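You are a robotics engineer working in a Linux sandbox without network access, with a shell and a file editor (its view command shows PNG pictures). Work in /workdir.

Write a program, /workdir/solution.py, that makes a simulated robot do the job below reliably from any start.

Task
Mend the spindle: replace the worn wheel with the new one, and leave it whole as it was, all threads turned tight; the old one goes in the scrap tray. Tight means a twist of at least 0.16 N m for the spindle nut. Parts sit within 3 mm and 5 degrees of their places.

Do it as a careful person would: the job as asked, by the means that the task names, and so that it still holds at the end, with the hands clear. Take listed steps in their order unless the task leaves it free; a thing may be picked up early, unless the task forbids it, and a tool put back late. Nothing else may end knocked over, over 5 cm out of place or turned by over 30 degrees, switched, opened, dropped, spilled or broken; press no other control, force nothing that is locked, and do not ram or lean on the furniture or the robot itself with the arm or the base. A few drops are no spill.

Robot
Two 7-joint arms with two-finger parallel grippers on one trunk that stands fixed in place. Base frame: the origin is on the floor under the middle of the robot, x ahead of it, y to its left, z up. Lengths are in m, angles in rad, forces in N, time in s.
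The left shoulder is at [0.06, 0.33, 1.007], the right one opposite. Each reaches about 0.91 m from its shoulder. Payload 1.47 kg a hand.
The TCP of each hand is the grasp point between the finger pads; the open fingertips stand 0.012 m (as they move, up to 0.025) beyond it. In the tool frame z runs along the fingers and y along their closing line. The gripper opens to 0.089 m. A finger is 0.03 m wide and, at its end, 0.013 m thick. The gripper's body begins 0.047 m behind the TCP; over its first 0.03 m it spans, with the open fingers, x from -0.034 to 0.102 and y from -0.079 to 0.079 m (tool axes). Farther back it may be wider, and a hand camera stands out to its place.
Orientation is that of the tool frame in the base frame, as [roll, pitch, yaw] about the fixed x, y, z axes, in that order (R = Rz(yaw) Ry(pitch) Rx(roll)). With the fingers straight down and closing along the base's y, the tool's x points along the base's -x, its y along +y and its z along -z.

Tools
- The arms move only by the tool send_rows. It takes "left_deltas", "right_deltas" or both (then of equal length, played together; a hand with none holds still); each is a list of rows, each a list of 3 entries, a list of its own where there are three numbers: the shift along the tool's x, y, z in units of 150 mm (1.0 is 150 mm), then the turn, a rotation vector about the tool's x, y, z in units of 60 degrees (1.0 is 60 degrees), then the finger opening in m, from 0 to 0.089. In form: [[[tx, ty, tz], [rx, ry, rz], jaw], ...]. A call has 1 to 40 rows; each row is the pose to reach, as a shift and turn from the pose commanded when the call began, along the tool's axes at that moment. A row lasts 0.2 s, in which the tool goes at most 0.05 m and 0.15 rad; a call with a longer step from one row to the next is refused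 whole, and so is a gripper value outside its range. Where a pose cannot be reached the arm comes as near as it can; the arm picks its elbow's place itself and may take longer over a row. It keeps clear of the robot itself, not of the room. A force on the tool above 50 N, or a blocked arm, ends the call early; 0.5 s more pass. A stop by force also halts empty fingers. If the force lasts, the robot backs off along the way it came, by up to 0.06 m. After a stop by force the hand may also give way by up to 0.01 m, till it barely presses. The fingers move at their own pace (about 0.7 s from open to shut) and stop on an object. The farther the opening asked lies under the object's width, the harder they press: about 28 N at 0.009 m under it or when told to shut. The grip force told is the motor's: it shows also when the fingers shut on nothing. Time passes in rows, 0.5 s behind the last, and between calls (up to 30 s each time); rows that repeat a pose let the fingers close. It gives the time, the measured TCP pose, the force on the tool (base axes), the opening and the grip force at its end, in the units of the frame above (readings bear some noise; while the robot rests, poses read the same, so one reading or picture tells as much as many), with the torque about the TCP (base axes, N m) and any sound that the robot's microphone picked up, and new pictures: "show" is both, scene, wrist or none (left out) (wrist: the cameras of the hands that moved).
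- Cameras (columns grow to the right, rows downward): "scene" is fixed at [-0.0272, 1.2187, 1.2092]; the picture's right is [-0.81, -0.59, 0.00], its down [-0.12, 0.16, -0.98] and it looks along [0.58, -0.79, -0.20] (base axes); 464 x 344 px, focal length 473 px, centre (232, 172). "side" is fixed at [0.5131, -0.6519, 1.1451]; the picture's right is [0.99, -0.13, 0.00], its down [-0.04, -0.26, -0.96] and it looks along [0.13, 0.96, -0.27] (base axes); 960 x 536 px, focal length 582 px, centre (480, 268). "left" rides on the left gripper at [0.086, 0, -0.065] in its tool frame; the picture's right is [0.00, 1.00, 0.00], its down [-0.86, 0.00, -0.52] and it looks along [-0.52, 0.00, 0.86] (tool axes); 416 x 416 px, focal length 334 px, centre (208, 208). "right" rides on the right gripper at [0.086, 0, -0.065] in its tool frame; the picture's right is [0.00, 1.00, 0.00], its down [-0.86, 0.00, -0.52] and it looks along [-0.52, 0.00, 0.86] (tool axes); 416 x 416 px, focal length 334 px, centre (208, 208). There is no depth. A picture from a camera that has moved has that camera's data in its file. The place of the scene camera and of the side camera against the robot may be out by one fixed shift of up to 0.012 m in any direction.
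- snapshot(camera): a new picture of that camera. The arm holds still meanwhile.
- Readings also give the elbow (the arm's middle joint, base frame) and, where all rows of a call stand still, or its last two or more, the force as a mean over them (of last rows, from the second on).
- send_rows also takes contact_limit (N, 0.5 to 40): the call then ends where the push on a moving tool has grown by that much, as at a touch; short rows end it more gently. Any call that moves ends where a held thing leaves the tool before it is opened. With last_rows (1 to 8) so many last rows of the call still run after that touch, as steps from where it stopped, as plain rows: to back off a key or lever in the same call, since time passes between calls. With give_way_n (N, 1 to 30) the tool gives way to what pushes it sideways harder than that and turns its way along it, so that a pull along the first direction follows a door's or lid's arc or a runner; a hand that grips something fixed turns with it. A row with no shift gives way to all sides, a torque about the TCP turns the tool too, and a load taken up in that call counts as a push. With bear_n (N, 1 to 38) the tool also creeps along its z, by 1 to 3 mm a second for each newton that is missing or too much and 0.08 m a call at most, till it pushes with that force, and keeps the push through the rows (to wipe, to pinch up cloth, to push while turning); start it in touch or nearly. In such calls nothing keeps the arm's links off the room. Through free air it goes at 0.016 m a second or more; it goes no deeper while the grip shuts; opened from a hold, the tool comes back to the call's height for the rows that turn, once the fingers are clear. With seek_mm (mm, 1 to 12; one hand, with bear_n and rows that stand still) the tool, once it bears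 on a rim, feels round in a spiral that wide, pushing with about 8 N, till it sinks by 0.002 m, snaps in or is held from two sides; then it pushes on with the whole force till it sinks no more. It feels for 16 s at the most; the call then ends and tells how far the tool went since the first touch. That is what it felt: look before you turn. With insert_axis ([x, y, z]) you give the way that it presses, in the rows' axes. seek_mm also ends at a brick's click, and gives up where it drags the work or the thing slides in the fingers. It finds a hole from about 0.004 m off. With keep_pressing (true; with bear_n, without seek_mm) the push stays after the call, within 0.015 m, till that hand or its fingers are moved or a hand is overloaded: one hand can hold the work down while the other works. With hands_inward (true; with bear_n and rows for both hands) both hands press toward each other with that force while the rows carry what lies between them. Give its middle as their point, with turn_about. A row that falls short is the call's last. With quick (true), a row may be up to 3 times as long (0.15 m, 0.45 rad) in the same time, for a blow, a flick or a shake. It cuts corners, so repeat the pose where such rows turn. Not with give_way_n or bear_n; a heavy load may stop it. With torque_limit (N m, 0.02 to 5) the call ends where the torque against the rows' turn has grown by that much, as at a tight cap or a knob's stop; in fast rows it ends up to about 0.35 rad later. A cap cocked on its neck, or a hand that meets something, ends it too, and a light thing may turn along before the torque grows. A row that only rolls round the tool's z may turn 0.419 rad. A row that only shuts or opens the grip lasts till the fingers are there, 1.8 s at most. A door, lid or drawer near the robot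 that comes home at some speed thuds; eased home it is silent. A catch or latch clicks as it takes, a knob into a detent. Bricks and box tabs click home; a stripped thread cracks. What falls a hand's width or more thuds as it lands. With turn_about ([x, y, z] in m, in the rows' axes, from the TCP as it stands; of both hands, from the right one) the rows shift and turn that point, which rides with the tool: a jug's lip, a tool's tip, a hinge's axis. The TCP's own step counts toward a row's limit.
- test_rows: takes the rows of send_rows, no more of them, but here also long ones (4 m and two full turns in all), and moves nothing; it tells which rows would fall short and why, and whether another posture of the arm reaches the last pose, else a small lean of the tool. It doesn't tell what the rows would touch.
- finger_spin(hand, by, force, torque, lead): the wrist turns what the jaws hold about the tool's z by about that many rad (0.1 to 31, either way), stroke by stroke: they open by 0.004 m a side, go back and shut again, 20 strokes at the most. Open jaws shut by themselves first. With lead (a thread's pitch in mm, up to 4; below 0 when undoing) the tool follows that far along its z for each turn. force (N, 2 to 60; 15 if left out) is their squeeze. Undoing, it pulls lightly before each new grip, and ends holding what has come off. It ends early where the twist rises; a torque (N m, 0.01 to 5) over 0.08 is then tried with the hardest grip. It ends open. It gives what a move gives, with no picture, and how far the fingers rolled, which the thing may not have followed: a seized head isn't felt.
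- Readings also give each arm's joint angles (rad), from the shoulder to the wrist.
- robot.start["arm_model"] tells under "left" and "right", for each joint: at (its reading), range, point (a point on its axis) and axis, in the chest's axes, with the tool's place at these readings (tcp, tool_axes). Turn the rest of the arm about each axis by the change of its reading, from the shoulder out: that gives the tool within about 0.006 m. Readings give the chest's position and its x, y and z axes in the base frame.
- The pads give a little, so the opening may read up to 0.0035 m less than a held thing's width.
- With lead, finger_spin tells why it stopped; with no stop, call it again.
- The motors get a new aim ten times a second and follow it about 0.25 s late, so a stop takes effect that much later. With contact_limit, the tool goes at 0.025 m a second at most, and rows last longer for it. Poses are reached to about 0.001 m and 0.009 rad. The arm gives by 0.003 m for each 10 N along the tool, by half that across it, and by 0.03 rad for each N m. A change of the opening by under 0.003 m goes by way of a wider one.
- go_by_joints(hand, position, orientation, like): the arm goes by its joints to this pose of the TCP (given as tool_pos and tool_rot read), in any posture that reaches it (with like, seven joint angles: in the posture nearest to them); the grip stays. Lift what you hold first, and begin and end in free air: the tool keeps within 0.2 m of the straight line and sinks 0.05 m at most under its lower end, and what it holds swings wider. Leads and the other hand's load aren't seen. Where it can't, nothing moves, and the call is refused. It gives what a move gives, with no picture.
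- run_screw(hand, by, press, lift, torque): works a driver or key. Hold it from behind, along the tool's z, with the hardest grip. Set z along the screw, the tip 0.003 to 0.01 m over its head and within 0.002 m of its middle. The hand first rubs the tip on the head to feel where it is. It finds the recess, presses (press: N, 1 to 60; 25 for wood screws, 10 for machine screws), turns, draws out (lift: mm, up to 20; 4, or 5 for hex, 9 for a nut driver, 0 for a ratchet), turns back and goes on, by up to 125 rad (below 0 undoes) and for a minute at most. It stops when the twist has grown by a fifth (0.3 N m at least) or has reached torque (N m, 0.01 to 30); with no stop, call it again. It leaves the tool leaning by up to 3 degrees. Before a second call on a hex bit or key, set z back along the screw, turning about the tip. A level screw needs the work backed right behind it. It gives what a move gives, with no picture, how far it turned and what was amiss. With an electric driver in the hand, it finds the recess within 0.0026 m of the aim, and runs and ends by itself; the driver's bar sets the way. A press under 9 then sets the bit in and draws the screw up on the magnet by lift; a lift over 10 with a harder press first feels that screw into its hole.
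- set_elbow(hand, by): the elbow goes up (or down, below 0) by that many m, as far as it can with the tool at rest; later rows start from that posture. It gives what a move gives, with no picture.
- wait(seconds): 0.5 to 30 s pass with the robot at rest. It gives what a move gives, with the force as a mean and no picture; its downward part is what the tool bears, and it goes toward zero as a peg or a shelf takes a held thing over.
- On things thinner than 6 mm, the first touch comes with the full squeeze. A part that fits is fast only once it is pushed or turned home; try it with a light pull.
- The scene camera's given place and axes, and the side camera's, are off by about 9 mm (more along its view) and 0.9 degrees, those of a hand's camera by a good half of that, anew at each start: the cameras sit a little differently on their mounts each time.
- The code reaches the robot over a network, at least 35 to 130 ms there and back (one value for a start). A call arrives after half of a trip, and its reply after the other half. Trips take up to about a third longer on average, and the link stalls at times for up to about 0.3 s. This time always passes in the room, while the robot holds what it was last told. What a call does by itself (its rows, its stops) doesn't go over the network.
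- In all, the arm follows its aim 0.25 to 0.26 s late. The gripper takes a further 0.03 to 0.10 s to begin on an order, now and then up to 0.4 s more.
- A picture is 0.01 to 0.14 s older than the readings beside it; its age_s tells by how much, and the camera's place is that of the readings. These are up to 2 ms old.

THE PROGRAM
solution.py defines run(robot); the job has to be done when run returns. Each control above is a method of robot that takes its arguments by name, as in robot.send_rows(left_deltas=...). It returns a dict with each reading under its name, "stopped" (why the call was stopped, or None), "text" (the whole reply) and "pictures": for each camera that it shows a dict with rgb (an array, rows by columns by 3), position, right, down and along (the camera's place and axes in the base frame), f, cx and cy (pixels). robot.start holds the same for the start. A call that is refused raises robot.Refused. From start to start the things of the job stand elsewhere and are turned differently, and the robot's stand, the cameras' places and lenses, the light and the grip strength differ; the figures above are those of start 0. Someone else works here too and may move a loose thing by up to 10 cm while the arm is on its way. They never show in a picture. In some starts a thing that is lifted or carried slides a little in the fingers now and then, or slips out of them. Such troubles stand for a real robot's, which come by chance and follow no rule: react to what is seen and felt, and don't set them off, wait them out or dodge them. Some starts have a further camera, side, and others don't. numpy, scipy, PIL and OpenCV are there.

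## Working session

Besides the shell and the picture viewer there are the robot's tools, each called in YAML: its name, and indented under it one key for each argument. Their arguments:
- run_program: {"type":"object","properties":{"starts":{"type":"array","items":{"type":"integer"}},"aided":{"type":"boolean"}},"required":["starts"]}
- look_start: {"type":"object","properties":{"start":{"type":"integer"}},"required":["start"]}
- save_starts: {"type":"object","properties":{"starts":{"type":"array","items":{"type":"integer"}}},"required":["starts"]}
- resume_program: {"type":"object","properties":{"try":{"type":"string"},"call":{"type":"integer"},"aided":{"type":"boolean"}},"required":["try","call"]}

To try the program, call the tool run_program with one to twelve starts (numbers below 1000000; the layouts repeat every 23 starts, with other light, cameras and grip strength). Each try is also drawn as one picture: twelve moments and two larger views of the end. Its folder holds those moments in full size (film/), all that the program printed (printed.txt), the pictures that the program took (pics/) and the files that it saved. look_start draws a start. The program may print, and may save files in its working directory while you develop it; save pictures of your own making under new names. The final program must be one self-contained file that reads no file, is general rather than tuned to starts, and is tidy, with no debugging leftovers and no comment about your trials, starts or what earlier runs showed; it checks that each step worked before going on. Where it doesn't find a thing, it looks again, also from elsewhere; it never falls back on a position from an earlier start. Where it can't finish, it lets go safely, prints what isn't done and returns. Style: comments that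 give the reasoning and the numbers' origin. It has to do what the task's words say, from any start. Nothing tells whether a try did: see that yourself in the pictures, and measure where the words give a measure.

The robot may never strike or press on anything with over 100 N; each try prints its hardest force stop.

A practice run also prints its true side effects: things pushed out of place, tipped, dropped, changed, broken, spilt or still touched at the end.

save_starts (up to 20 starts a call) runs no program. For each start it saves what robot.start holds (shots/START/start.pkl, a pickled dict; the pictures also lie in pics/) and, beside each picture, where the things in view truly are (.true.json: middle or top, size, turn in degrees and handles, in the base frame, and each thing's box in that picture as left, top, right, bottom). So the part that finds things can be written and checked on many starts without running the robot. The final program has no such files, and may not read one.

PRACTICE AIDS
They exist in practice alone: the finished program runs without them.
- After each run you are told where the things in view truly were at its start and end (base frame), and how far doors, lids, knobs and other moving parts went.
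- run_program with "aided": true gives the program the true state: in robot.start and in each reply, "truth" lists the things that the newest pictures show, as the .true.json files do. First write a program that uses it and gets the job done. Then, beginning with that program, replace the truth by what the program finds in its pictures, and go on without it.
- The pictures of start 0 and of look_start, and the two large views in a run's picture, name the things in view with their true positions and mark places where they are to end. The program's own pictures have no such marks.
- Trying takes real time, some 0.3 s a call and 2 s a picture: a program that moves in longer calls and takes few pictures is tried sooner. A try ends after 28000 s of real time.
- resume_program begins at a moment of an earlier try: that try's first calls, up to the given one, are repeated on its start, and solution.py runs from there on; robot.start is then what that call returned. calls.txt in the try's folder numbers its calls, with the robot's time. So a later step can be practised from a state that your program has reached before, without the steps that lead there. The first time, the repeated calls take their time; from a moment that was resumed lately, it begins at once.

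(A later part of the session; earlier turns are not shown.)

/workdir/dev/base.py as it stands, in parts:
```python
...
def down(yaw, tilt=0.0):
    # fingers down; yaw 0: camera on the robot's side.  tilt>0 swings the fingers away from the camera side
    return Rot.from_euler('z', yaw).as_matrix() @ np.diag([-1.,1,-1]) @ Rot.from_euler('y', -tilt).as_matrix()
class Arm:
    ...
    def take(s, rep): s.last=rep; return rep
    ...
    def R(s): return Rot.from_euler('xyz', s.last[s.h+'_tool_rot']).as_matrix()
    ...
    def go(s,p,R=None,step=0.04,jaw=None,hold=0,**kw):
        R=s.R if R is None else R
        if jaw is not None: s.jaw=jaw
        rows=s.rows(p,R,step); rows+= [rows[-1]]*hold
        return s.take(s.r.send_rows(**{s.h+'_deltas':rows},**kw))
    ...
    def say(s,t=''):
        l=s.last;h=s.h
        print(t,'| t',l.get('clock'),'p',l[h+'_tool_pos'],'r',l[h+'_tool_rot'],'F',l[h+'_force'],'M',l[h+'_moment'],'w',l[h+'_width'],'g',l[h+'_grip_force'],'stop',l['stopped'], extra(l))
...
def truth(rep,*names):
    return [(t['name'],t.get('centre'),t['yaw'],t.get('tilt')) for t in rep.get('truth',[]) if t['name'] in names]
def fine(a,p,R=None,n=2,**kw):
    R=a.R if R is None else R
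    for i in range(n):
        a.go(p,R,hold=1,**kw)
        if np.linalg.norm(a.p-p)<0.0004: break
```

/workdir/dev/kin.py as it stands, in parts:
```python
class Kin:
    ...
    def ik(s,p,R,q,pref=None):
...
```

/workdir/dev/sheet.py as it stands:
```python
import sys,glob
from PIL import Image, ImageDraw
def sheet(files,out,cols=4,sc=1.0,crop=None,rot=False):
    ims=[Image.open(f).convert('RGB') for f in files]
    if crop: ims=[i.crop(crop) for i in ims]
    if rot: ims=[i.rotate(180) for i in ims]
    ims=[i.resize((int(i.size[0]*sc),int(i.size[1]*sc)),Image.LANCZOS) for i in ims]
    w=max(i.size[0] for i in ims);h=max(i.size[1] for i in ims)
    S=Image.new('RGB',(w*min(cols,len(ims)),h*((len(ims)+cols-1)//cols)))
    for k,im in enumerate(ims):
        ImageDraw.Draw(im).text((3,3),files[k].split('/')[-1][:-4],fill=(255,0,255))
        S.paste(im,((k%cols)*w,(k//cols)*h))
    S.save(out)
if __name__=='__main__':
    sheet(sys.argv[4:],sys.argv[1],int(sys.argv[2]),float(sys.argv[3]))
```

run_program:
  starts: [0]
  aided: true

```text
start 0: the program ran to its end; ended at 36 s after 21 calls; force stops 0; side effects: rh hood is still touched; picture: runs/004_start0/film.png
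truly, at the start (base frame, m): backing flange middle [0.705, 0.25, 0.82], turned -90.0 degrees; sanding drum middle [0.705, 0.25, 0.834], turned -90.0 degrees; spacer middle [0.705, 0.25, 0.849], turned -90.0 degrees; new wheel middle [0.629, 0.422, 0.748], turned 120.0 degrees; clamp flange middle [0.705, 0.25, 0.876], turned -90.0 degrees; spindle nut middle [0.705, 0.25, 0.892], turned -90.0 degrees; dust hood middle [0.718, 0.25, 0.909], turned -90.0 degrees; worn wheel middle [0.705, 0.25, 0.863], turned -90.0 degrees; scrap top [0.645, -0.05, 0.744], turned -90.0 degrees
truly, at the end (base frame, m): backing flange middle [0.705, 0.25, 0.82], turned -90.0 degrees; sanding drum middle [0.705, 0.25, 0.834], turned -90.0 degrees; spacer middle [0.705, 0.25, 0.849], turned -90.0 degrees; new wheel middle [0.629, 0.422, 0.748], turned 120.0 degrees; clamp flange middle [0.705, 0.25, 0.876], turned -90.0 degrees; spindle nut middle [0.705, 0.25, 0.892], turned -90.0 degrees; dust hood middle [0.681, 0.18, 0.97], turned -90.0 degrees; worn wheel middle [0.705, 0.25, 0.863], turned -90.0 degrees; scrap top [0.645, -0.05, 0.744], turned -90.0 degrees; scrap tray middle [0.645, -0.05, 0.755], turned -90.0 degrees; leaflet middle [1.043, 0.396, 0.873], turned -87.0 degrees
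[0.7205, 0.2516, 0.9989] r [-3.137, -0.002, 2.668] F [-0.3, 0.4, -0.4] M [0.0, 0.01, 0.03] w 0.0886 g 0.1 stop None []
   q [0.365, 0.852, -0.588, 0.784, 0.436, 1.599, 2.632] [0.3024, 0.2679, 1.1672]
 | t 18.1 p [0.7206, 0.2486, 0.9997] r [-3.138, 0.002, 0.628] F [0.3, -0.1, -0.1] M [0.04, -0.02, 0.01] w 0.0886 g 0.1 stop None []
   q [0.241, 0.81, -0.272, 0.784, 0.194, 1.569, 0.679] [0.3013, 0.286, 1.1714]
 | t 20.0 p [0.7366, 0.2508, 0.9795] r [3.137, -0.005, 0.004] F [-0.6, 0.0, 0.0] M [0.01, -0.01, 0.04] w 0.0499 g 0.0 stop None []
   q [0.176, 0.908, -0.166, 0.663, 0.133, 1.573, 0.079] [0.3214, 0.2922, 1.1459]
at port | t 22.1 p [0.7374, 0.2505, 0.9407] r [-3.138, 0.002, 0.004] F [-0.6, -0.5, 0.4] M [0.02, 0.01, -0.02] w 0.0499 g 0.1 stop None []
   q [0.225, 0.866, -0.232, 0.855, 0.173, 1.436, 0.054] [0.3141, 0.2838, 1.158]
grip | t 23.6 p [0.7374, 0.2503, 0.9408] r [-3.138, 0.001, 0.004] F [-0.1, -0.1, 1.8] M [0.0, 0.02, -0.01] w 0.028 g 27.8 stop None []
up 0.002 | t 24.8 p [0.7373, 0.2503, 0.9408] r [-3.14, 0.001, 0.004] F [-0.3, 1.1, -1.6] M [0.22, 0.04, -0.03] w 0.028 g 27.2 stop None []
up 0.004 | t 25.9 p [0.7374, 0.2504, 0.9408] r [-3.14, 0.002, 0.003] F [-2.9, 1.2, -4.8] M [0.19, 0.02, 0.19] w 0.028 g 27.5 stop None []
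up 0.006 | t 27.1 p [0.7375, 0.2497, 0.9487] r [3.141, -0.003, -0.002] F [-3.0, 2.3, -0.4] M [0.13, 0.17, 0.11] w 0.028 g 27.4 stop None ['heard: pop']
up 0.008 | t 28.2 p [0.7376, 0.2497, 0.9487] r [3.141, -0.001, -0.002] F [-3.0, 1.6, 0.5] M [0.11, 0.16, 0.12] w 0.028 g 27.9 stop None []
up 0.010 | t 29.4 p [0.7378, 0.2498, 0.9488] r [3.139, -0.001, -0.002] F [-3.5, 0.7, -1.2] M [0.08, 0.12, 0.11] w 0.028 g 27.2 stop None []
up 0.014 | t 30.5 p [0.7401, 0.2509, 0.9549] r [3.139, -0.001, -0.002] F [0.0, -0.5, -0.9] M [-0.02, 0.02, -0.01] w 0.028 g 27.9 stop None []
up 0.020 | t 31.7 p [0.7372, 0.2499, 0.9612] r [3.139, -0.001, -0.002] F [-0.2, 0.5, 0.0] M [-0.02, 0.02, 0.02] w 0.028 g 27.5 stop None []
up 0.030 | t 32.8 p [0.738, 0.2506, 0.9683] r [-3.135, 0.003, -0.002] F [0.4, -0.4, -0.3] M [0.01, 0.0, 0.02] w 0.028 g 27.0 stop None []
up | t 34.5 p [0.7367, 0.25, 1.0003] r [3.14, -0.006, 0.006] F [-0.4, -0.6, -0.9] M [0.01, -0.04, -0.01] w 0.028 g 27.6 stop None []
[('dust hood', [0.717, 0.249, 0.969], -90.0, 1)]
aside | t 36.0 p [0.7, 0.1796, 1.0014] r [3.139, 0.001, -0.002] F [0.5, -0.1, -0.6] M [0.0, 0.02, -0.02] w 0.028 g 27.2 stop None []
   q [0.232, 0.744, -0.005, 0.876, 0.007, 1.524, 0.225] [0.2906, 0.2749, 1.187]
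```

```bash
cd /workdir; head -11 runs/004_start0/printed.txt; ls runs/004_start0/pics | grep png | tr '\n' ' '; python3 -c "
import sys,glob; sys.path.insert(0,'dev')
from sheet import sheet
sheet(sorted(glob.glob('runs/004_start0/pics/*_left.png'))[1:],'v/a.png',4,1.0)
sheet(sorted(glob.glob('runs/004_start0/pics/*_side.png'))[-1:],'v/b.png',4,3.0,crop=(440,100,700,400))
"
```

```text
[ 1.47133936e-01  2.45166280e-01 -8.17567260e-11  1.41029333e+00
 -7.52691957e-05  1.48608222e+00 -1.42371602e+00] 3.847246779144196e-07
gbj | t 2.7 p [0.6013, 0.2499, 1.0778] r [3.137, -0.001, -1.568] F [0.0, 0.2, -0.4] M [0.02, 0.02, -0.01] w 0.0886 g 0.1 stop None []
   q [0.176, 0.251, -0.037, 1.401, 0.01, 1.494, -1.426] [0.1822, 0.3114, 1.2779]
 | t 4.4 p [0.7182, 0.2505, 1.0025] r [-3.137, -0.002, -1.577] F [0.1, 0.6, 0.6] M [0.0, 0.0, 0.02] w 0.0886 g 0.1 stop None []
   q [0.133, 0.761, -0.03, 0.848, 0.021, 1.527, -1.466] [0.3002, 0.3006, 1.1863]
 | t 8.0 p [0.7207, 0.2494, 1.0006] r [-3.136, -0.002, 0.0] F [-0.9, -0.1, 0.1] M [-0.02, -0.05, -0.02] w 0.0886 g 0.0 stop None []
   q [0.232, 0.805, -0.248, 0.791, 0.171, 1.562, 0.058] [0.3028, 0.2832, 1.1681]
 | t 11.6 p [0.7198, 0.2497, 1.0009] r [3.14, 0.001, 1.575] F [0.6, 0.2, 0.4] M [0.01, -0.01, -0.05] w 0.0886 g 0.1 stop None []
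   q [0.316, 0.826, -0.452, 0.791, 0.328, 1.58, 1.574] [0.3015, 0.2732, 1.1744]
 | t 14.3 p [0.7205, 0.2516, 0.9989] r [-3.137, -0.002, 2.668] F [-0.3, 0.4, -0.4] M [0.0, 0.01, 0.03] w 0.0886 g 0.1 stop None []
000_left.png 000_right.png 000_scene.png 000_side.png 002_left.png 003_left.png 005_left.png 006_left.png 009_left.png 013_left.png 013_scene.png 023_left.png 023_scene.png 024_side.png 025_left.png 
```

View /workdir/v/a.png

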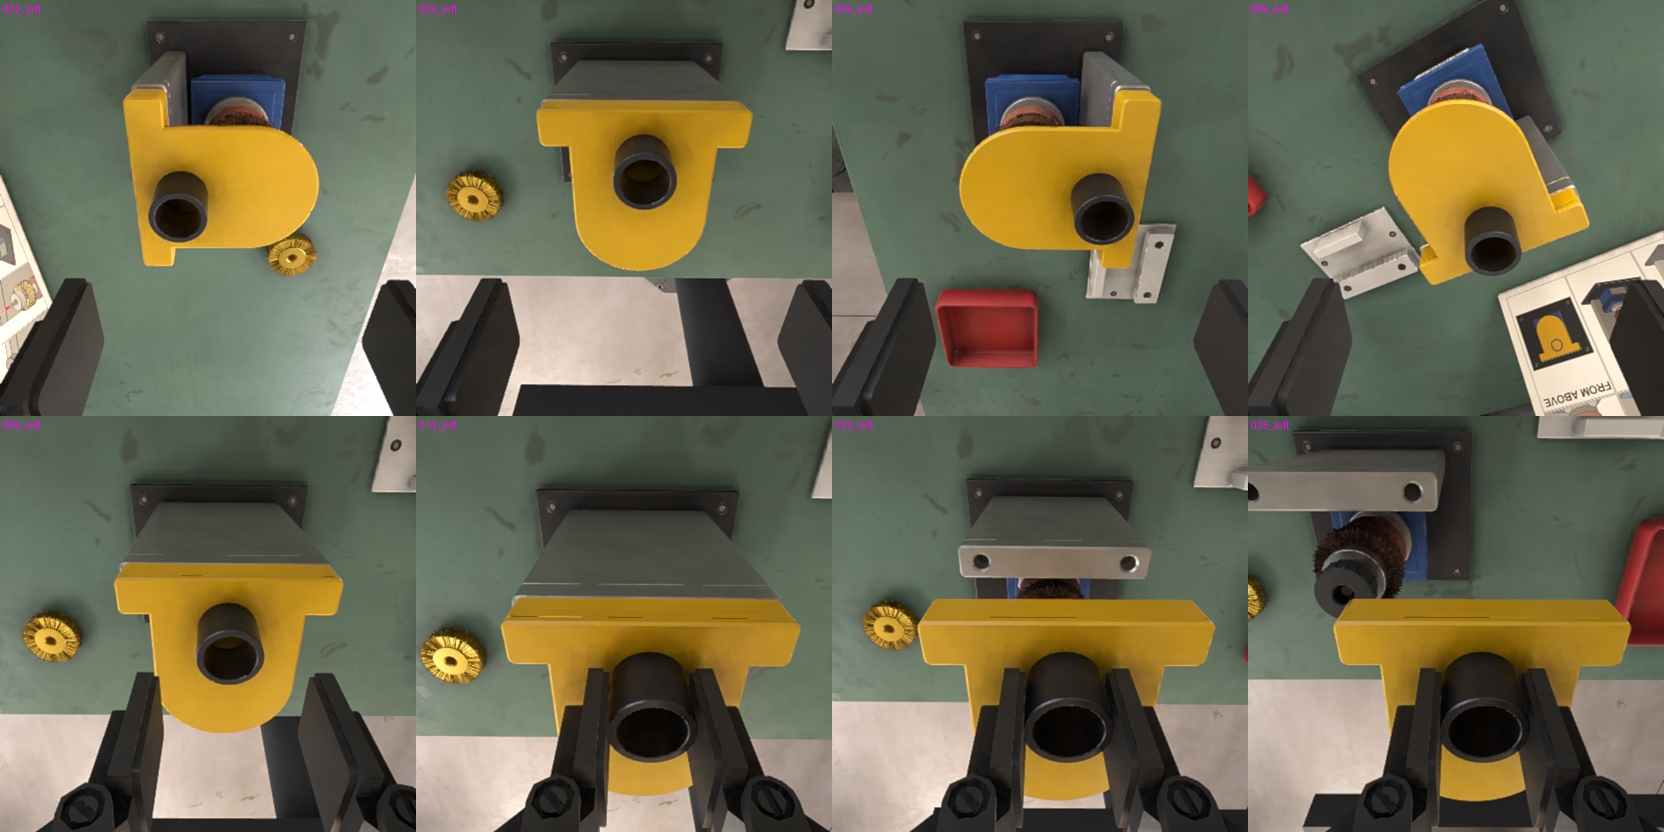

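View /workdir/v/b.png

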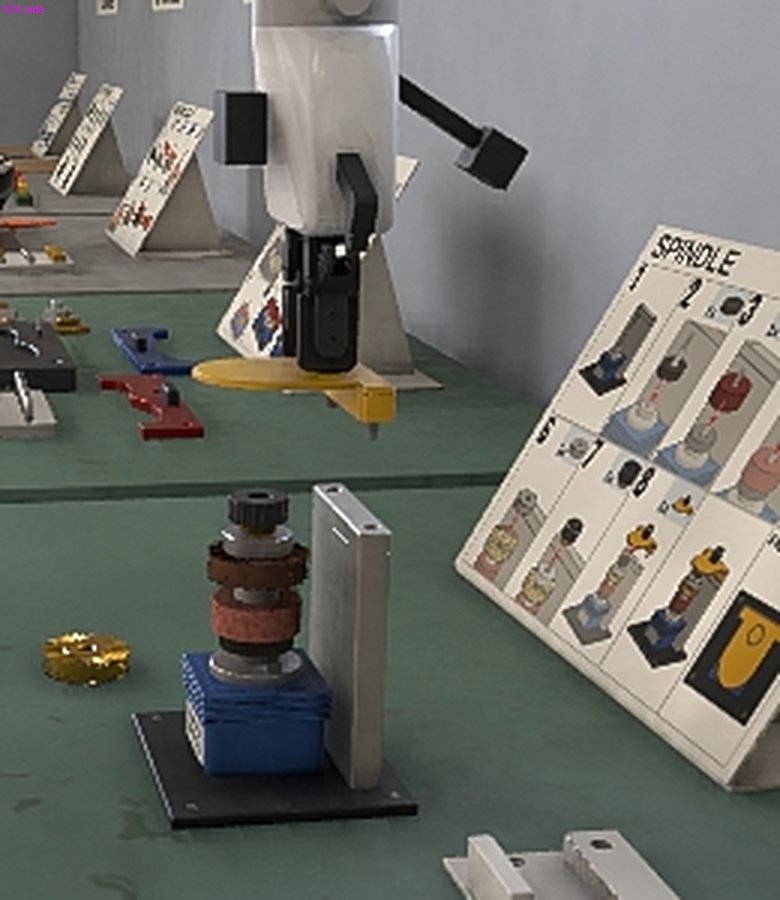

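```bash
cd /workdir; cat > dev/ba0.py <<'EOF'
import json,numpy as np
from scipy.optimize import least_squares
from scipy.spatial.transform import Rotation as Rot
np.set_printoptions(precision=4,suppress=True,linewidth=150)
obs={('004',2):{'b-':(160,36),'f-':(291,36)},
('004',3):{'b+':(147,55),'b-':(294,55),'rh+':(393,3)},
('004',5):{'f+':(146,36),'b+':(277,36),'rh+':(326,244),'rh-':(320,293),'rs-':(279,287)},
('004',6):{'f-':(126,81),'f+':(256,9),'b+':(301,128),'rh+':(153,267),'rh-':(102,287),'rs+':(144,234),'rs-':(77,265)},
('004',9):{'b+':(143,83),'b-':(292,84),'rh+':(395,29)},
('004',13):{'b+':(135,90),'b-':(303,91)},
('004',23):{'b+':(147,77),'b-':(285,77),'c+':(149,145),'c-':(297,147),'rh+':(383,27)},
('004',25):{'b+':(61,29),'b-':(209,31),'f-':(211,148),'c-':(165,75)}}
def r(x,y,col,row): return (416-(x-457*col)/1.0986,416-(y-457*row)/1.0986)
obs[('003',8)]={'f+':r(159,289,0,0),'f-':r(278,290,0,0),'b-':r(273,204,0,0),'rh+':r(336,149,0,0),'rh-':r(395,149,0,0),'rs+':r(331,179,0,0),'rs-':r(409,179,0,0)}
obs[('003',9)]={'f+':r(595,386,1,0),'f-':r(752,387,1,0),'rh+':r(819,190,1,0),'rh-':r(894,190,1,0),'rs+':r(815,228,1,0)}
obs[('003',19)]={'rh+':r(203,1063,0,2),'rh-':r(288,1063,0,2),'rs+':r(192,1105,0,2),'rs-':r(303,1105,0,2),'f-':r(69,1277,0,2),'b-':r(97,1141,0,2)}
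obs[('003',20)]={'rh+':r(655,1024,1,2),'rh-':r(758,1024,1,2),'rs+':r(639,1073,1,2),'rs-':r(775,1074,1,2),'f-':r(468,1289,1,2),'b-':r(519,1114,1,2)}
names=sorted({n for o in obs.values() for n in o})
cams={k:json.load(open(f'runs/{k[0]}_start0/pics/{k[1]:03d}_left.json')) for k in obs}
def res(x):
    o=[];dR=Rot.from_rotvec(x[3:6]).as_matrix()
    for k,ob in obs.items():
        c=cams[k];R=np.array([c['right'],c['down'],c['along']]).T
        p=np.array(c['position'])+R@x[:3];R=R@dR
        for n,uv in ob.items():
            X=x[8+3*names.index(n):][:3];q=R.T@(X-p);u=q[:2]/q[2]
            o+=list(u*(1+x[7]*(u@u))*c['f']*(1+x[6])+208-uv)
    X=x[8:].reshape(-1,3)
    return np.r_[o,x[:3]/0.006,x[3:6]/0.01,x[6]/0.02,x[7]/0.1,(X[names.index('c+')][2]-X[names.index('c-')][2])*1e4,(X[names.index('f+')][2]-0.7465)*1e3]
x=np.r_[np.zeros(8),np.tile([0.75,0.2,0.75],len(names))]
s=least_squares(res,x,loss='soft_l1');print(s.x[:8],np.std(s.fun))
for n,X in zip(names,s.x[8:].reshape(-1,3)): print(n,X,X-[0.705,0.25,0.74])
EOF
python3 dev/ba0.py
```

```text
[-0.0104  0.0025  0.0189  0.0095  0.0033 -0.0033  0.0011 -0.2097] 3.1118082301519197
b+ [0.7684 0.3127 0.7523] [0.0634 0.0627 0.0123]
b- [0.7693 0.1882 0.7444] [ 0.0643 -0.0618  0.0044]
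c+ [0.751  0.2893 0.8844] [0.046  0.0393 0.1444]
c- [0.7512 0.2111 0.8844] [ 0.0462 -0.0389  0.1444]
f+ [0.6571 0.3149 0.7465] [-0.0479  0.0649  0.0065]
f- [0.6575 0.1887 0.7506] [-0.0475 -0.0613  0.0106]
rh+ [0.8434 0.1012 0.7563] [ 0.1384 -0.1488  0.0163]
rh- [0.8532 0.0204 0.7486] [ 0.1482 -0.2296  0.0086]
rs+ [0.813  0.1097 0.7354] [ 0.108  -0.1403 -0.0046]
rs- [0.8091 0.0118 0.741 ] [ 0.1041 -0.2382  0.001 ]
```

```bash
cd /workdir; cat >> dev/ba0.py <<'EOF'
i=0
for k,ob in obs.items():
    print(k,{n:np.round(s.fun[i+2*j:i+2*j+2],1).tolist() for j,n in enumerate(ob)}); i+=2*len(ob)
EOF
python3 dev/ba0.py | tail -12; cat runs/004_start0/pics/003_left.json; python3 -c "
from PIL import Image
import numpy as np
a=np.array(Image.open('runs/004_start0/pics/000_left.png')).astype(int);b=np.array(Image.open('runs/003_start0/pics/000_left.png'));print(np.abs(a-b).mean())"
```

```text
('004', 2) {'b-': [0.1, 3.0], 'f-': [-0.3, 5.5]}
('004', 3) {'b+': [2.5, 3.0], 'b-': [-1.5, 3.3], 'rh+': [-7.1, -2.9]}
('004', 5) {'f+': [-0.0, 0.4], 'b+': [-0.0, 4.5], 'rh+': [-1.5, 2.3], 'rh-': [-2.8, -0.5], 'rs-': [3.1, 7.0]}
('004', 6) {'f-': [-1.4, -0.8], 'f+': [-0.9, 3.4], 'b+': [1.6, 0.0], 'rh+': [-4.0, -0.3], 'rh-': [-0.8, 1.6], 'rs+': [-0.1, 0.2], 'rs-': [-0.4, -2.4]}
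('004', 9) {'b+': [-0.4, 0.1], 'b-': [1.2, -1.6], 'rh+': [0.3, -12.9]}
('004', 13) {'b+': [-0.8, -1.7], 'b-': [4.1, -3.3]}
('004', 23) {'b+': [-1.7, -0.8], 'b-': [1.0, -1.0], 'c+': [0.0, -0.0], 'c-': [0.2, -0.5], 'rh+': [0.7, -14.8]}
('004', 25) {'b+': [6.4, 12.1], 'b-': [0.6, 0.2], 'f-': [-2.3, 5.9], 'c-': [-0.2, 0.4]}
('003', 8) {'f+': [2.0, -3.3], 'f-': [-1.9, -1.4], 'b-': [-0.8, 0.4], 'rh+': [-2.0, -2.1], 'rh-': [2.5, -2.8], 'rs+': [-0.7, -0.8], 'rs-': [4.4, -2.3]}
('003', 9) {'f+': [1.3, 0.3], 'f-': [0.0, 0.2], 'rh+': [-3.7, -1.0], 'rh-': [7.1, -0.1], 'rs+': [0.5, 0.9]}
('003', 19) {'rh+': [0.8, -0.7], 'rh-': [-1.9, 1.1], 'rs+': [-0.6, -0.1], 'rs-': [-0.3, 0.1], 'f-': [0.0, 0.5], 'b-': [1.1, -1.2]}
('003', 20) {'rh+': [4.1, 0.9], 'rh-': [0.1, 0.3], 'rs+': [0.8, -0.2], 'rs-': [0.1, 0.3], 'f-': [-3.6, 6.5], 'b-': [2.5, -1.5]}
{"position": [0.8078, 0.2508, 1.0649], "right": [0.0012, -1.0, -0.0065], "down": [-0.8559, -0.0044, 0.517], "along": [-0.517, 0.0049, -0.8559], "f": 334.0, "cx": 208.0, "cy": 208.0, "age_s": 0.03}0.0
```

```bash
cd /workdir; sed -i "s/'rh+':(393,3)/'rs+':(393,3)/; s/'rh+':(395,29)/'rs+':(395,29)/; s/'rh+':(383,27)/'rs+':(383,27)/" dev/ba0.py; python3 dev/ba0.py
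```

```text
[-0.0065  0.0015  0.0034  0.0092 -0.0062 -0.0098  0.0133 -0.0116] 1.2083160550088152
b+ [0.7685 0.3133 0.7454] [0.0635 0.0633 0.0054]
b- [0.7687 0.1886 0.7437] [ 0.0637 -0.0614  0.0037]
c+ [0.7563 0.288  0.8904] [0.0513 0.038  0.1504]
c- [0.7562 0.209  0.8904] [ 0.0512 -0.041   0.1504]
f+ [0.6587 0.313  0.7466] [-0.0463  0.063   0.0066]
f- [0.6588 0.1881 0.7442] [-0.0462 -0.0619  0.0042]
rh+ [0.8491 0.1021 0.7511] [ 0.1441 -0.1479  0.0111]
rh- [0.8548 0.0215 0.7466] [ 0.1498 -0.2285  0.0066]
rs+ [0.81   0.1113 0.7395] [ 0.105  -0.1387 -0.0005]
rs- [0.8125 0.0105 0.7376] [ 0.1075 -0.2395 -0.0024]
('004', 2) {'b-': [-0.3, 0.7], 'f-': [-0.9, 0.3]}
('004', 3) {'b+': [2.3, 1.5], 'b-': [-0.6, 2.4], 'rs+': [0.7, 0.2]}
('004', 5) {'f+': [0.1, -0.6], 'b+': [0.2, 0.2], 'rh+': [2.1, 0.7], 'rh-': [-0.4, 0.6], 'rs-': [5.0, 7.3]}
('004', 6) {'f-': [-0.3, -0.3], 'f+': [-0.6, -1.0], 'b+': [-0.5, -0.3], 'rh+': [0.4, -0.6], 'rh-': [-0.0, 1.6], 'rs+': [0.1, -0.3], 'rs-': [-0.3, -1.3]}
('004', 9) {'b+': [0.1, 0.2], 'b-': [0.2, 0.1], 'rs+': [0.5, 0.9]}
('004', 13) {'b+': [0.0, -0.8], 'b-': [1.9, -0.5]}
('004', 23) {'b+': [-1.4, -1.3], 'b-': [0.8, 0.1], 'c+': [0.0, -0.0], 'c-': [-0.1, 0.2], 'rs+': [-0.7, -0.9]}
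('004', 25) {'b+': [-1.0, 0.5], 'b-': [-0.1, -1.8], 'f-': [-2.1, 4.9], 'c-': [0.1, -0.2]}
('003', 8) {'f+': [-0.5, 0.0], 'f-': [-0.6, -0.7], 'b-': [0.5, -0.3], 'rh+': [-0.3, -1.3], 'rh-': [-0.6, -1.1], 'rs+': [-0.1, -0.7], 'rs-': [0.2, -0.9]}
('003', 9) {'f+': [-0.1, 1.4], 'f-': [-0.1, 0.8], 'rh+': [-0.9, 0.4], 'rh-': [1.1, 1.1], 'rs+': [0.8, 0.6]}
('003', 19) {'rh+': [-0.4, -0.5], 'rh-': [-0.5, 0.2], 'rs+': [-0.4, 0.2], 'rs-': [0.1, 0.5], 'f-': [-0.8, -1.0], 'b-': [-0.5, -0.3]}
('003', 20) {'rh+': [1.5, -0.0], 'rh-': [0.8, -1.0], 'rs+': [0.2, -0.1], 'rs-': [0.1, -0.3], 'f-': [0.1, 0.8], 'b-': [0.8, -0.4]}
```

```bash
cd /workdir; cat > dev/e3.py <<'EOF'
def run(robot):
    a=Arm(robot,'left'); k=Kin(robot.start['arm_model']['left'])
    def J(): print('   q',a.last['left_joint angles'],a.last['left_elbow'])
    D=down(math.pi)
    p=np.array([0.62,0.25,1.08]); R=down(math.pi*0.7)
    q,e=k.ik(p,R,[0,0.8,0,1.8,0,1,-1.5])
    a.take(robot.go_by_joints(hand='left',position=list(p),orientation=list(Rot.from_matrix(R).as_euler('xyz')),like=list(q)))
    a.go((0.70,0.25,1.0),D,hold=1); a.say()
    p0=a.p; c=np.zeros(3)
    for d in [(0.5,0,0)]*5+[(-0.5,0,0)]*5+[(0,0.5,0)]*4+[(0,-.5,0)]*4+[(0,0,.5)]*4+[(0,0,-.5)]*4+[(10,0,0),(-10,0,0),(0,10,0),(0,-10,0),(0,0,10),(0,0,-10)]*2:
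        d=np.array(d); c+=d
        a.take(robot.send_rows(left_deltas=[[list(D.T@d/150),[0,0,0],0.089]]*2))
        print(c,np.round((a.p-p0)*1000-c,1),np.round(Rot.from_matrix(a.R@D.T).as_rotvec()*1000))
    a.go((0.738,0.25,0.98),D,jaw=0.05)
    fine(a,np.array([0.738,0.25,0.940]),D); a.say('at port')
    a.go(a.p,jaw=0.0); a.say('grip'); 
    a.go((0.738,0.25,0.96),D,step=0.004); a.say('up')
    a.go((0.738,0.25,1.0),D,hold=2,show='wrist')
    a.go((0.66,0.08,1.0),D)
    T=Rot.from_euler('y',-0.28).as_matrix()@D
    a.go((0.66,0.08,0.82),T,hold=2,show='wrist'); a.say('over table'); print(truth(a.last,'dust hood'))
    a.go((0.66,0.08,0.77),T,step=0.005,contact_limit=4,show='wrist'); a.say('touch'); print(truth(a.last,'dust hood'))
    a.go(a.p,jaw=0.05,hold=2,show='wrist'); a.say('open'); print(truth(a.last,'dust hood'))
    a.go(a.p-T[:,2]*0.05,T,hold=2,show='wrist'); a.say('off'); print(truth(a.last,'dust hood'))
    a.go((0.66,0.08,1.0),D,hold=2,show='wrist')
    a.go((0.705,0.25,0.96),D,hold=2,show='wrist')
    fine(a,np.array([0.705,0.25,0.9125]),D,show='wrist'); a.say('at nut')
    a.go(a.p,jaw=0.0,show='wrist'); a.say('grip')
    for i in range(4):
        a.take(robot.finger_spin(hand='left',by=-6.3,lead=-1.5,torque=0.6)); a.say('spin'); robot.snapshot(camera='side'); print(truth(robot.snapshot(camera='left'),'spindle nut'))
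        if a.last['left_grip_force']>3: break
EOF
cat dev/base.py dev/kin.py dev/e3.py > solution.py
```

```text
(no output)
```

run_program:
  starts: [0]
  aided: true

```text
start 0: the program ran to its end; ended at 209 s after 68 calls; force stops 0; side effects: none; picture: runs/005_start0/film.png
truly, at the start (base frame, m): backing flange middle [0.705, 0.25, 0.82], turned -90.0 degrees; sanding drum middle [0.705, 0.25, 0.834], turned -90.0 degrees; spacer middle [0.705, 0.25, 0.849], turned -90.0 degrees; new wheel middle [0.629, 0.422, 0.748], turned 120.0 degrees; clamp flange middle [0.705, 0.25, 0.876], turned -90.0 degrees; spindle nut middle [0.705, 0.25, 0.892], turned -90.0 degrees; dust hood middle [0.718, 0.25, 0.909], turned -90.0 degrees; worn wheel middle [0.705, 0.25, 0.863], turned -90.0 degrees; scrap top [0.645, -0.05, 0.744], turned -90.0 degrees
truly, at the end (base frame, m): backing flange middle [0.705, 0.25, 0.82], turned -90.0 degrees; sanding drum middle [0.705, 0.25, 0.834], turned -90.0 degrees; spacer middle [0.705, 0.25, 0.849], turned -90.0 degrees; new wheel middle [0.629, 0.422, 0.748], turned 120.0 degrees; clamp flange middle [0.705, 0.25, 0.876], turned -90.0 degrees; spindle nut middle [0.705, 0.25, 0.897], turned -85.0 degrees; dust hood middle [0.649, 0.081, 0.755], turned -90.0 degrees; worn wheel middle [0.705, 0.25, 0.863], turned -90.0 degrees; scrap top [0.645, -0.05, 0.744], turned -90.0 degrees; scrap tray middle [0.645, -0.05, 0.755], turned -90.0 degrees; leaflet middle [1.043, 0.396, 0.873], turned -87.0 degrees
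p | t 45.4 p [0.7384, 0.249, 0.9409] r [-3.139, -0.002, 0.0] F [0.5, 2.9, 0.5] M [-0.06, 0.06, -0.01] w 0.0281 g 28.3 stop None []
up | t 47.0 p [0.7353, 0.2499, 0.9593] r [-3.139, 0.0, -0.002] F [0.4, 0.2, -0.3] M [0.0, 0.0, 0.03] w 0.0281 g 28.2 stop None ['heard: pop']
over table | t 52.1 p [0.6598, 0.0808, 0.8219] r [-3.14, -0.281, 0.0] F [0.8, 0.0, -1.1] M [-0.01, -0.01, 0.0] w 0.0281 g 28.0 stop None []
[('dust hood', [0.648, 0.081, 0.785], -90.0, 16)]
touch | t 54.4 p [0.6601, 0.0807, 0.7922] r [3.141, -0.284, -0.001] F [0.8, 0.2, 0.1] M [-0.05, -0.02, 0.01] w 0.0281 g 27.9 stop stopped in row 8 (left hand): the force on the tool changed by as much as was asked; the commanded pose now lies on the row's line, as far along as the tool got ["stopped in row 8 (left hand): the force on the tool changed by as much as was asked; the commanded pose now lies on the row's line, as far along as the tool got"]
[('dust hood', [0.649, 0.081, 0.755], -90.0, 17)]
open | t 55.7 p [0.6607, 0.0807, 0.7909] r [3.141, -0.284, -0.001] F [0.3, 0.5, 0.6] M [0.0, -0.02, 0.01] w 0.0501 g 0.1 stop None []
[('dust hood', [0.649, 0.081, 0.755], -90.0, 17)]
off | t 57.1 p [0.6467, 0.0804, 0.8386] r [-3.139, -0.279, 0.0] F [-0.5, 0.4, 1.1] M [0.02, 0.01, 0.01] w 0.0501 g 0.1 stop None []
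[('dust hood', [0.649, 0.081, 0.755], -90.0, 17)]
at nut | t 63.2 p [0.7061, 0.2499, 0.9111] r [3.137, 0.005, -0.001] F [-0.4, 0.5, -0.3] M [0.01, 0.0, -0.01] w 0.0501 g 0.1 stop None []
grip | t 64.8 p [0.7061, 0.2498, 0.9115] r [3.139, 0.003, -0.001] F [0.1, 0.3, 0.1] M [-0.02, 0.0, 0.01] w 0.0319 g 27.3 stop None []
spin | t 100.8 p [0.7059, 0.2514, 0.9113] r [3.137, 0.01, 0.015] F [-0.2, -0.6, -0.5] M [0.01, -0.02, 0.01] w 0.0481 g 0.2 stop None ['fingers rolled: -6.301', 'strokes: 4']
[('spindle nut', [0.705, 0.25, 0.893], -89.0, 0)]
spin | t 136.5 p [0.7055, 0.2498, 0.9147] r [3.133, 0.019, 0.034] F [0.9, -1.0, 0.2] M [-0.03, -0.05, 0.02] w 0.0481 g 0.1 stop None ['fingers rolled: -6.301', 'strokes: 4']
[('spindle nut', [0.705, 0.25, 0.894], -88.0, 0)]
spin | t 173.0 p [0.7057, 0.2506, 0.9173] r [3.132, 0.024, 0.062] F [-0.1, -0.3, 0.3] M [0.0, -0.05, -0.01] w 0.0481 g 0.0 stop None ['fingers rolled: -6.301', 'strokes: 4']
[('spindle nut', [0.705, 0.25, 0.895], -86.0, 0)]
spin | t 209.3 p [0.7049, 0.2492, 0.9173] r [3.128, 0.037, 0.083] F [1.2, -0.2, 0.2] M [0.03, 0.0, -0.01] w 0.0481 g 0.1 stop None ['fingers rolled: -6.301', 'strokes: 4']
[('spindle nut', [0.705, 0.25, 0.897], -85.0, 0)]
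```

```bash
cd /workdir; head -40 runs/005_start0/printed.txt; tail -14 runs/005_start0/calls.txt | tr '\n' ';'; python3 -c "
import sys,glob; sys.path.insert(0,'dev')
from sheet import sheet
sheet(sorted(glob.glob('runs/005_start0/pics/*_left.png'))[2:],'v/a.png',4,1.0)
"
```

```text
 | t 5.0 p [0.6994, 0.25, 1.0036] r [3.141, -0.002, -0.001] F [0.1, 0.6, 0.3] M [0.03, -0.01, 0.02] w 0.0886 g 0.0 stop None []
[0.5 0.  0. ] [-0.1  1.6 -1.2] [-1. -4. -1.]
[1. 0. 0.] [-0.6  1.6 -1.1] [-1. -4. -1.]
[1.5 0.  0. ] [ 0.1  1.9 -0.5] [-1. -4. -1.]
[2. 0. 0.] [-0.4  1.9 -0.4] [-1. -4. -1.]
[2.5 0.  0. ] [-0.9  1.8 -0.4] [-1. -4. -1.]
[2. 0. 0.] [-0.4  1.9 -0.4] [-1. -4. -1.]
[1.5 0.  0. ] [-0.1  0.7 -1.1] [-1. -4. -1.]
[1. 0. 0.] [ 0.   1.2 -1.3] [-1. -4. -1.]
[0.5 0.  0. ] [-1.1  0.1 -1.3] [-1. -4. -1.]
[0. 0. 0.] [-0.6  0.2 -1.4] [-1. -4. -1.]
[0.  0.5 0. ] [-0.6 -0.3 -1.3] [-1. -4. -1.]
[0. 1. 0.] [-1.  -0.3 -0.7] [-1. -4. -1.]
[0.  1.5 0. ] [-0.3  0.5 -1.6] [-1. -4. -1.]
[0. 2. 0.] [-1.   0.2 -1.2] [-1. -4. -1.]
[0.  1.5 0. ] [-1.   0.7 -1.2] [-1. -4. -1.]
[0. 1. 0.] [-1.   1.2 -1.2] [-1. -4. -1.]
[0.  0.5 0. ] [-0.6  1.  -1.7] [-1. -4. -1.]
[0. 0. 0.] [-0.5  1.6 -1.7] [-1. -4. -1.]
[0.  0.  0.5] [-0.5  1.6 -2.2] [-1. -4. -1.]
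[0. 0. 1.] [-0.5  1.6 -2.7] [-1. -4. -1.]
[0.  0.  1.5] [-1.7  1.4 -1.7] [-1. -4. -1.]
[0. 0. 2.] [-1.3  0.  -1.8] [-1. -4. -1.]
[0.  0.  1.5] [-1.4  0.  -1.3] [-1. -4. -1.]
[0. 0. 1.] [-1.9  2.  -1.4] [-1. -4. -1.]
[0.  0.  0.5] [-1.9  2.  -0.9] [-1. -4. -1.]
[0. 0. 0.] [-1.   1.3 -1.1] [-1. -4. -1.]
[10.  0.  0.] [-1.2  1.3 -1.4] [-3. -4. -1.]
[0. 0. 0.] [-1.4  1.2 -3.1] [-1. -4. -1.]
[ 0. 10.  0.] [-2.2  1.9 -2.1] [-3. -4. -1.]
[0. 0. 0.] [-1.6  1.7 -2.8] [-1. -4. -1.]
[ 0.  0. 10.] [-1.1  1.6 -1.3] [-1. -4. -1.]
[0. 0. 0.] [-2.5  0.5 -1.4] [-1. -4. -1.]
[10.  0.  0.] [-0.3  2.2 -0.9] [-3. -4. -1.]
[0. 0. 0.] [-1.3  2.4 -3.5] [-1. -4. -1.]
[ 0. 10.  0.] [-0.8  1.3 -2.3] [-3. -4. -1.]
[0. 0. 0.] [-0.4  2.6 -2.3] [-1. -4. -1.]
[ 0.  0. 10.] [-0.6  2.3 -2.7] [-1. -4. -1.]
[0. 0. 0.] [-1.5  1.7 -1.9] [-1. -4. -1.]
at port | t 44.3 p [0.7388, 0.2485, 0.9399] r [-3.142, -0.002, -0.001] F [0.6, -0.3, -0.5] M [-0.01, -0.02, -0.01] w 0.0498 g 0.1 stop None []
55 63.2 s send_rows;56 64.8 s send_rows;57 100.8 s finger_spin;58 100.8 s snapshot;59 100.9 s snapshot;60 136.5 s finger_spin;61 136.5 s snapshot;62 136.6 s snapshot;63 173.0 s finger_spin;64 173.1 s snapshot;65 173.2 s snapshot;66 209.3 s finger_spin;67 209.3 s snapshot;68 209.4 s snapshot;
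```

View /workdir/v/a.png

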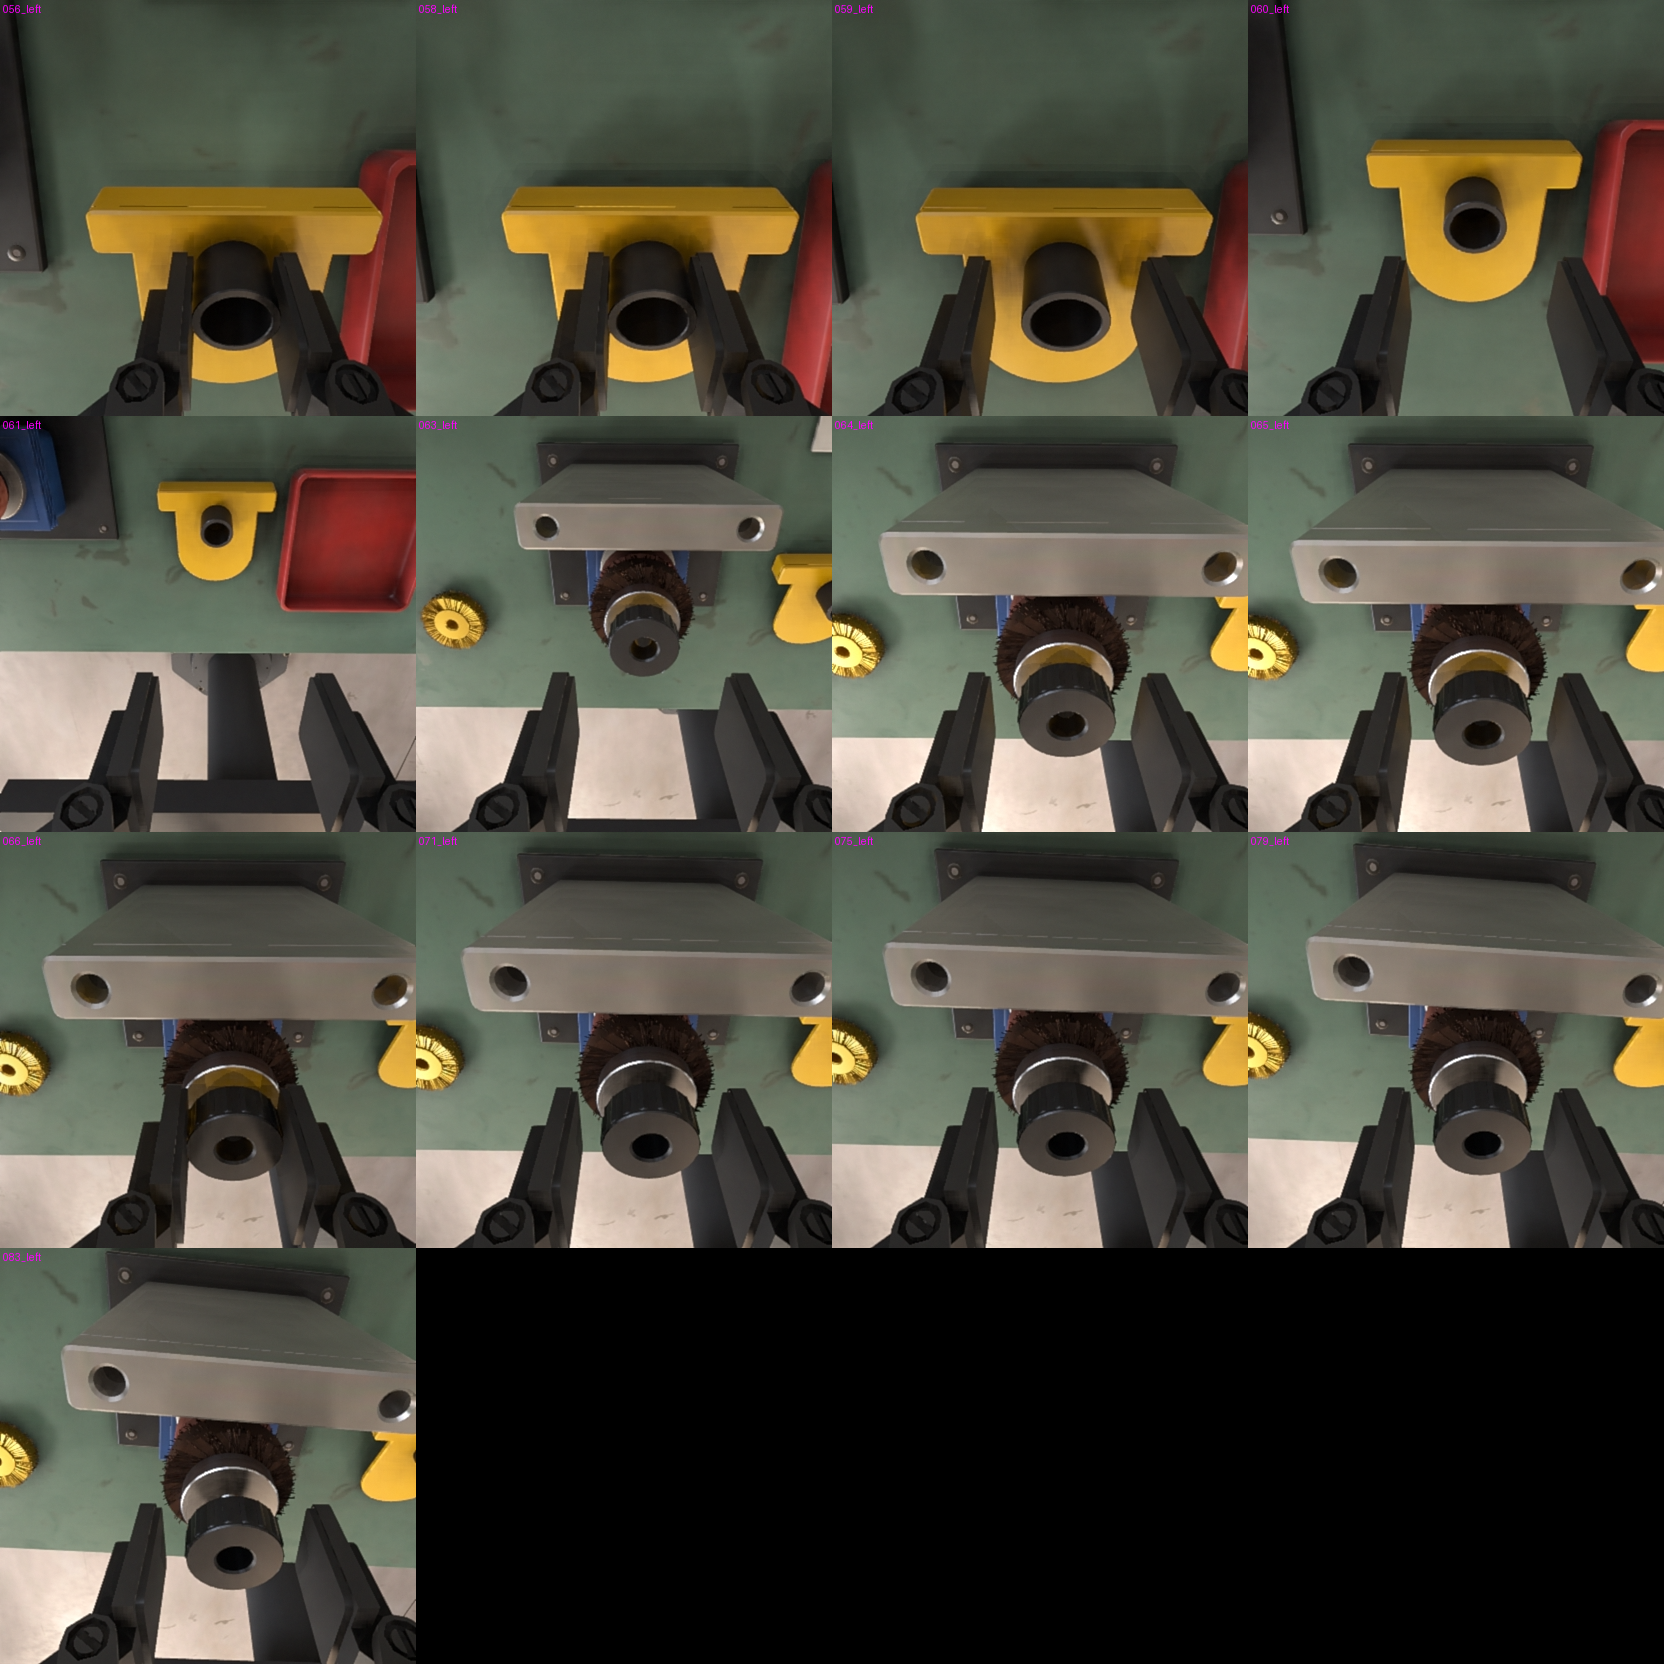

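```bash
cd /workdir; cat > dev/e4.py <<'EOF'
def run(robot):
    a=Arm(robot,'left'); a.jaw=0.05
    D=down(math.pi)
    def T(*n): print('   ',truth(robot.snapshot(camera='left'),*n))
    for i in range(6):
        fine(a,np.array([0.705,0.25,a.p[2]]),D,n=3); a.say('level')
        a.take(robot.finger_spin(hand='left',by=-6.3,lead=-1.25,torque=0.6)); a.say('spin'); T('spindle nut')
        if a.last['left_grip_force']>3: break
    a.jaw=0.0
    a.go(a.p+[0,0,0.03],D,step=0.005,contact_limit=8,show='wrist'); a.say('lift'); T('spindle nut'); robot.snapshot(camera='side')
    a.go((0.705,0.25,1.0),D,hold=2,show='wrist')
    a.go((0.58,0.25,1.0),D)
    a.go((0.58,0.30,0.80),D,hold=2,show='wrist')
    a.go((0.58,0.30,0.755),D,step=0.005,contact_limit=4,show='wrist'); a.say('touch'); T('spindle nut')
    a.go(a.p,jaw=0.06)
    a.go(a.p+[0,0,0.04],hold=2,show='wrist')
    a.go((0.58,0.30,1.0),D)
    a.go((0.705,0.25,0.95),D,hold=2,show='wrist')
    fine(a,np.array([0.705,0.25,0.897]),D,n=3,show='wrist'); a.say('at flange')
    a.go(a.p,jaw=0.0,show='wrist'); a.say('grip')
    a.go(a.p+[0,0,0.04],D,step=0.005,contact_limit=15,show='wrist'); a.say('lift'); T('clamp flange')
    a.go((0.705,0.25,1.0),D,hold=2,show='wrist')
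    a.go((0.58,0.18,1.0),D)
    a.go((0.58,0.18,0.80),D,hold=2,show='wrist')
    a.go((0.58,0.18,0.755),D,step=0.005,contact_limit=4,show='wrist'); a.say('touch'); T('clamp flange')
    a.go(a.p,jaw=0.075)
    a.go(a.p+[0,0,0.04],hold=2,show='wrist')
    a.go((0.58,0.18,1.0),D)
    a.go((0.705,0.25,0.95),D,hold=2,show='wrist')
    fine(a,np.array([0.705,0.25,0.877]),D,n=3,show='wrist'); a.say('at wheel')
    a.go(a.p,jaw=0.0,show='wrist'); a.say('grip')
    a.go(a.p+[0,0,0.06],D,step=0.005,contact_limit=15,show='wrist'); a.say('lift'); T('worn wheel')
    a.go((0.705,0.25,1.0),D,hold=2,show='wrist'); robot.snapshot(camera='side')
    a.go((0.645,-0.03,1.0),D); a.say()
    a.go((0.645,-0.04,0.82),D,hold=2,show='wrist'); a.say()
    a.go((0.645,-0.04,0.755),D,step=0.005,contact_limit=4,show='wrist'); a.say('touch'); T('worn wheel')
    a.go(a.p,jaw=0.075)
    a.go(a.p+[0,0,0.06],hold=2,show='wrist')
    a.go((0.645,-0.03,1.0),D); a.say()
    a.go((0.705,0.25,1.0),D); a.say()
    a.go((0.705,0.25,0.93),D,hold=2,show='wrist'); a.say()
    a.go((0.69,0.25,0.93),down(math.pi/2),hold=2,show='wrist'); a.say()
    a.go((0.69,0.25,0.93),down(0.3),hold=2,show='wrist'); a.say()
    a.go((0.69,0.25,1.0),down(0.3)); a.say()
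    a.go((0.63,0.42,1.0),down(math.pi*0.9)); a.say()
EOF
cat dev/base.py dev/kin.py dev/e4.py > solution.py
```

```text
(no output)
```

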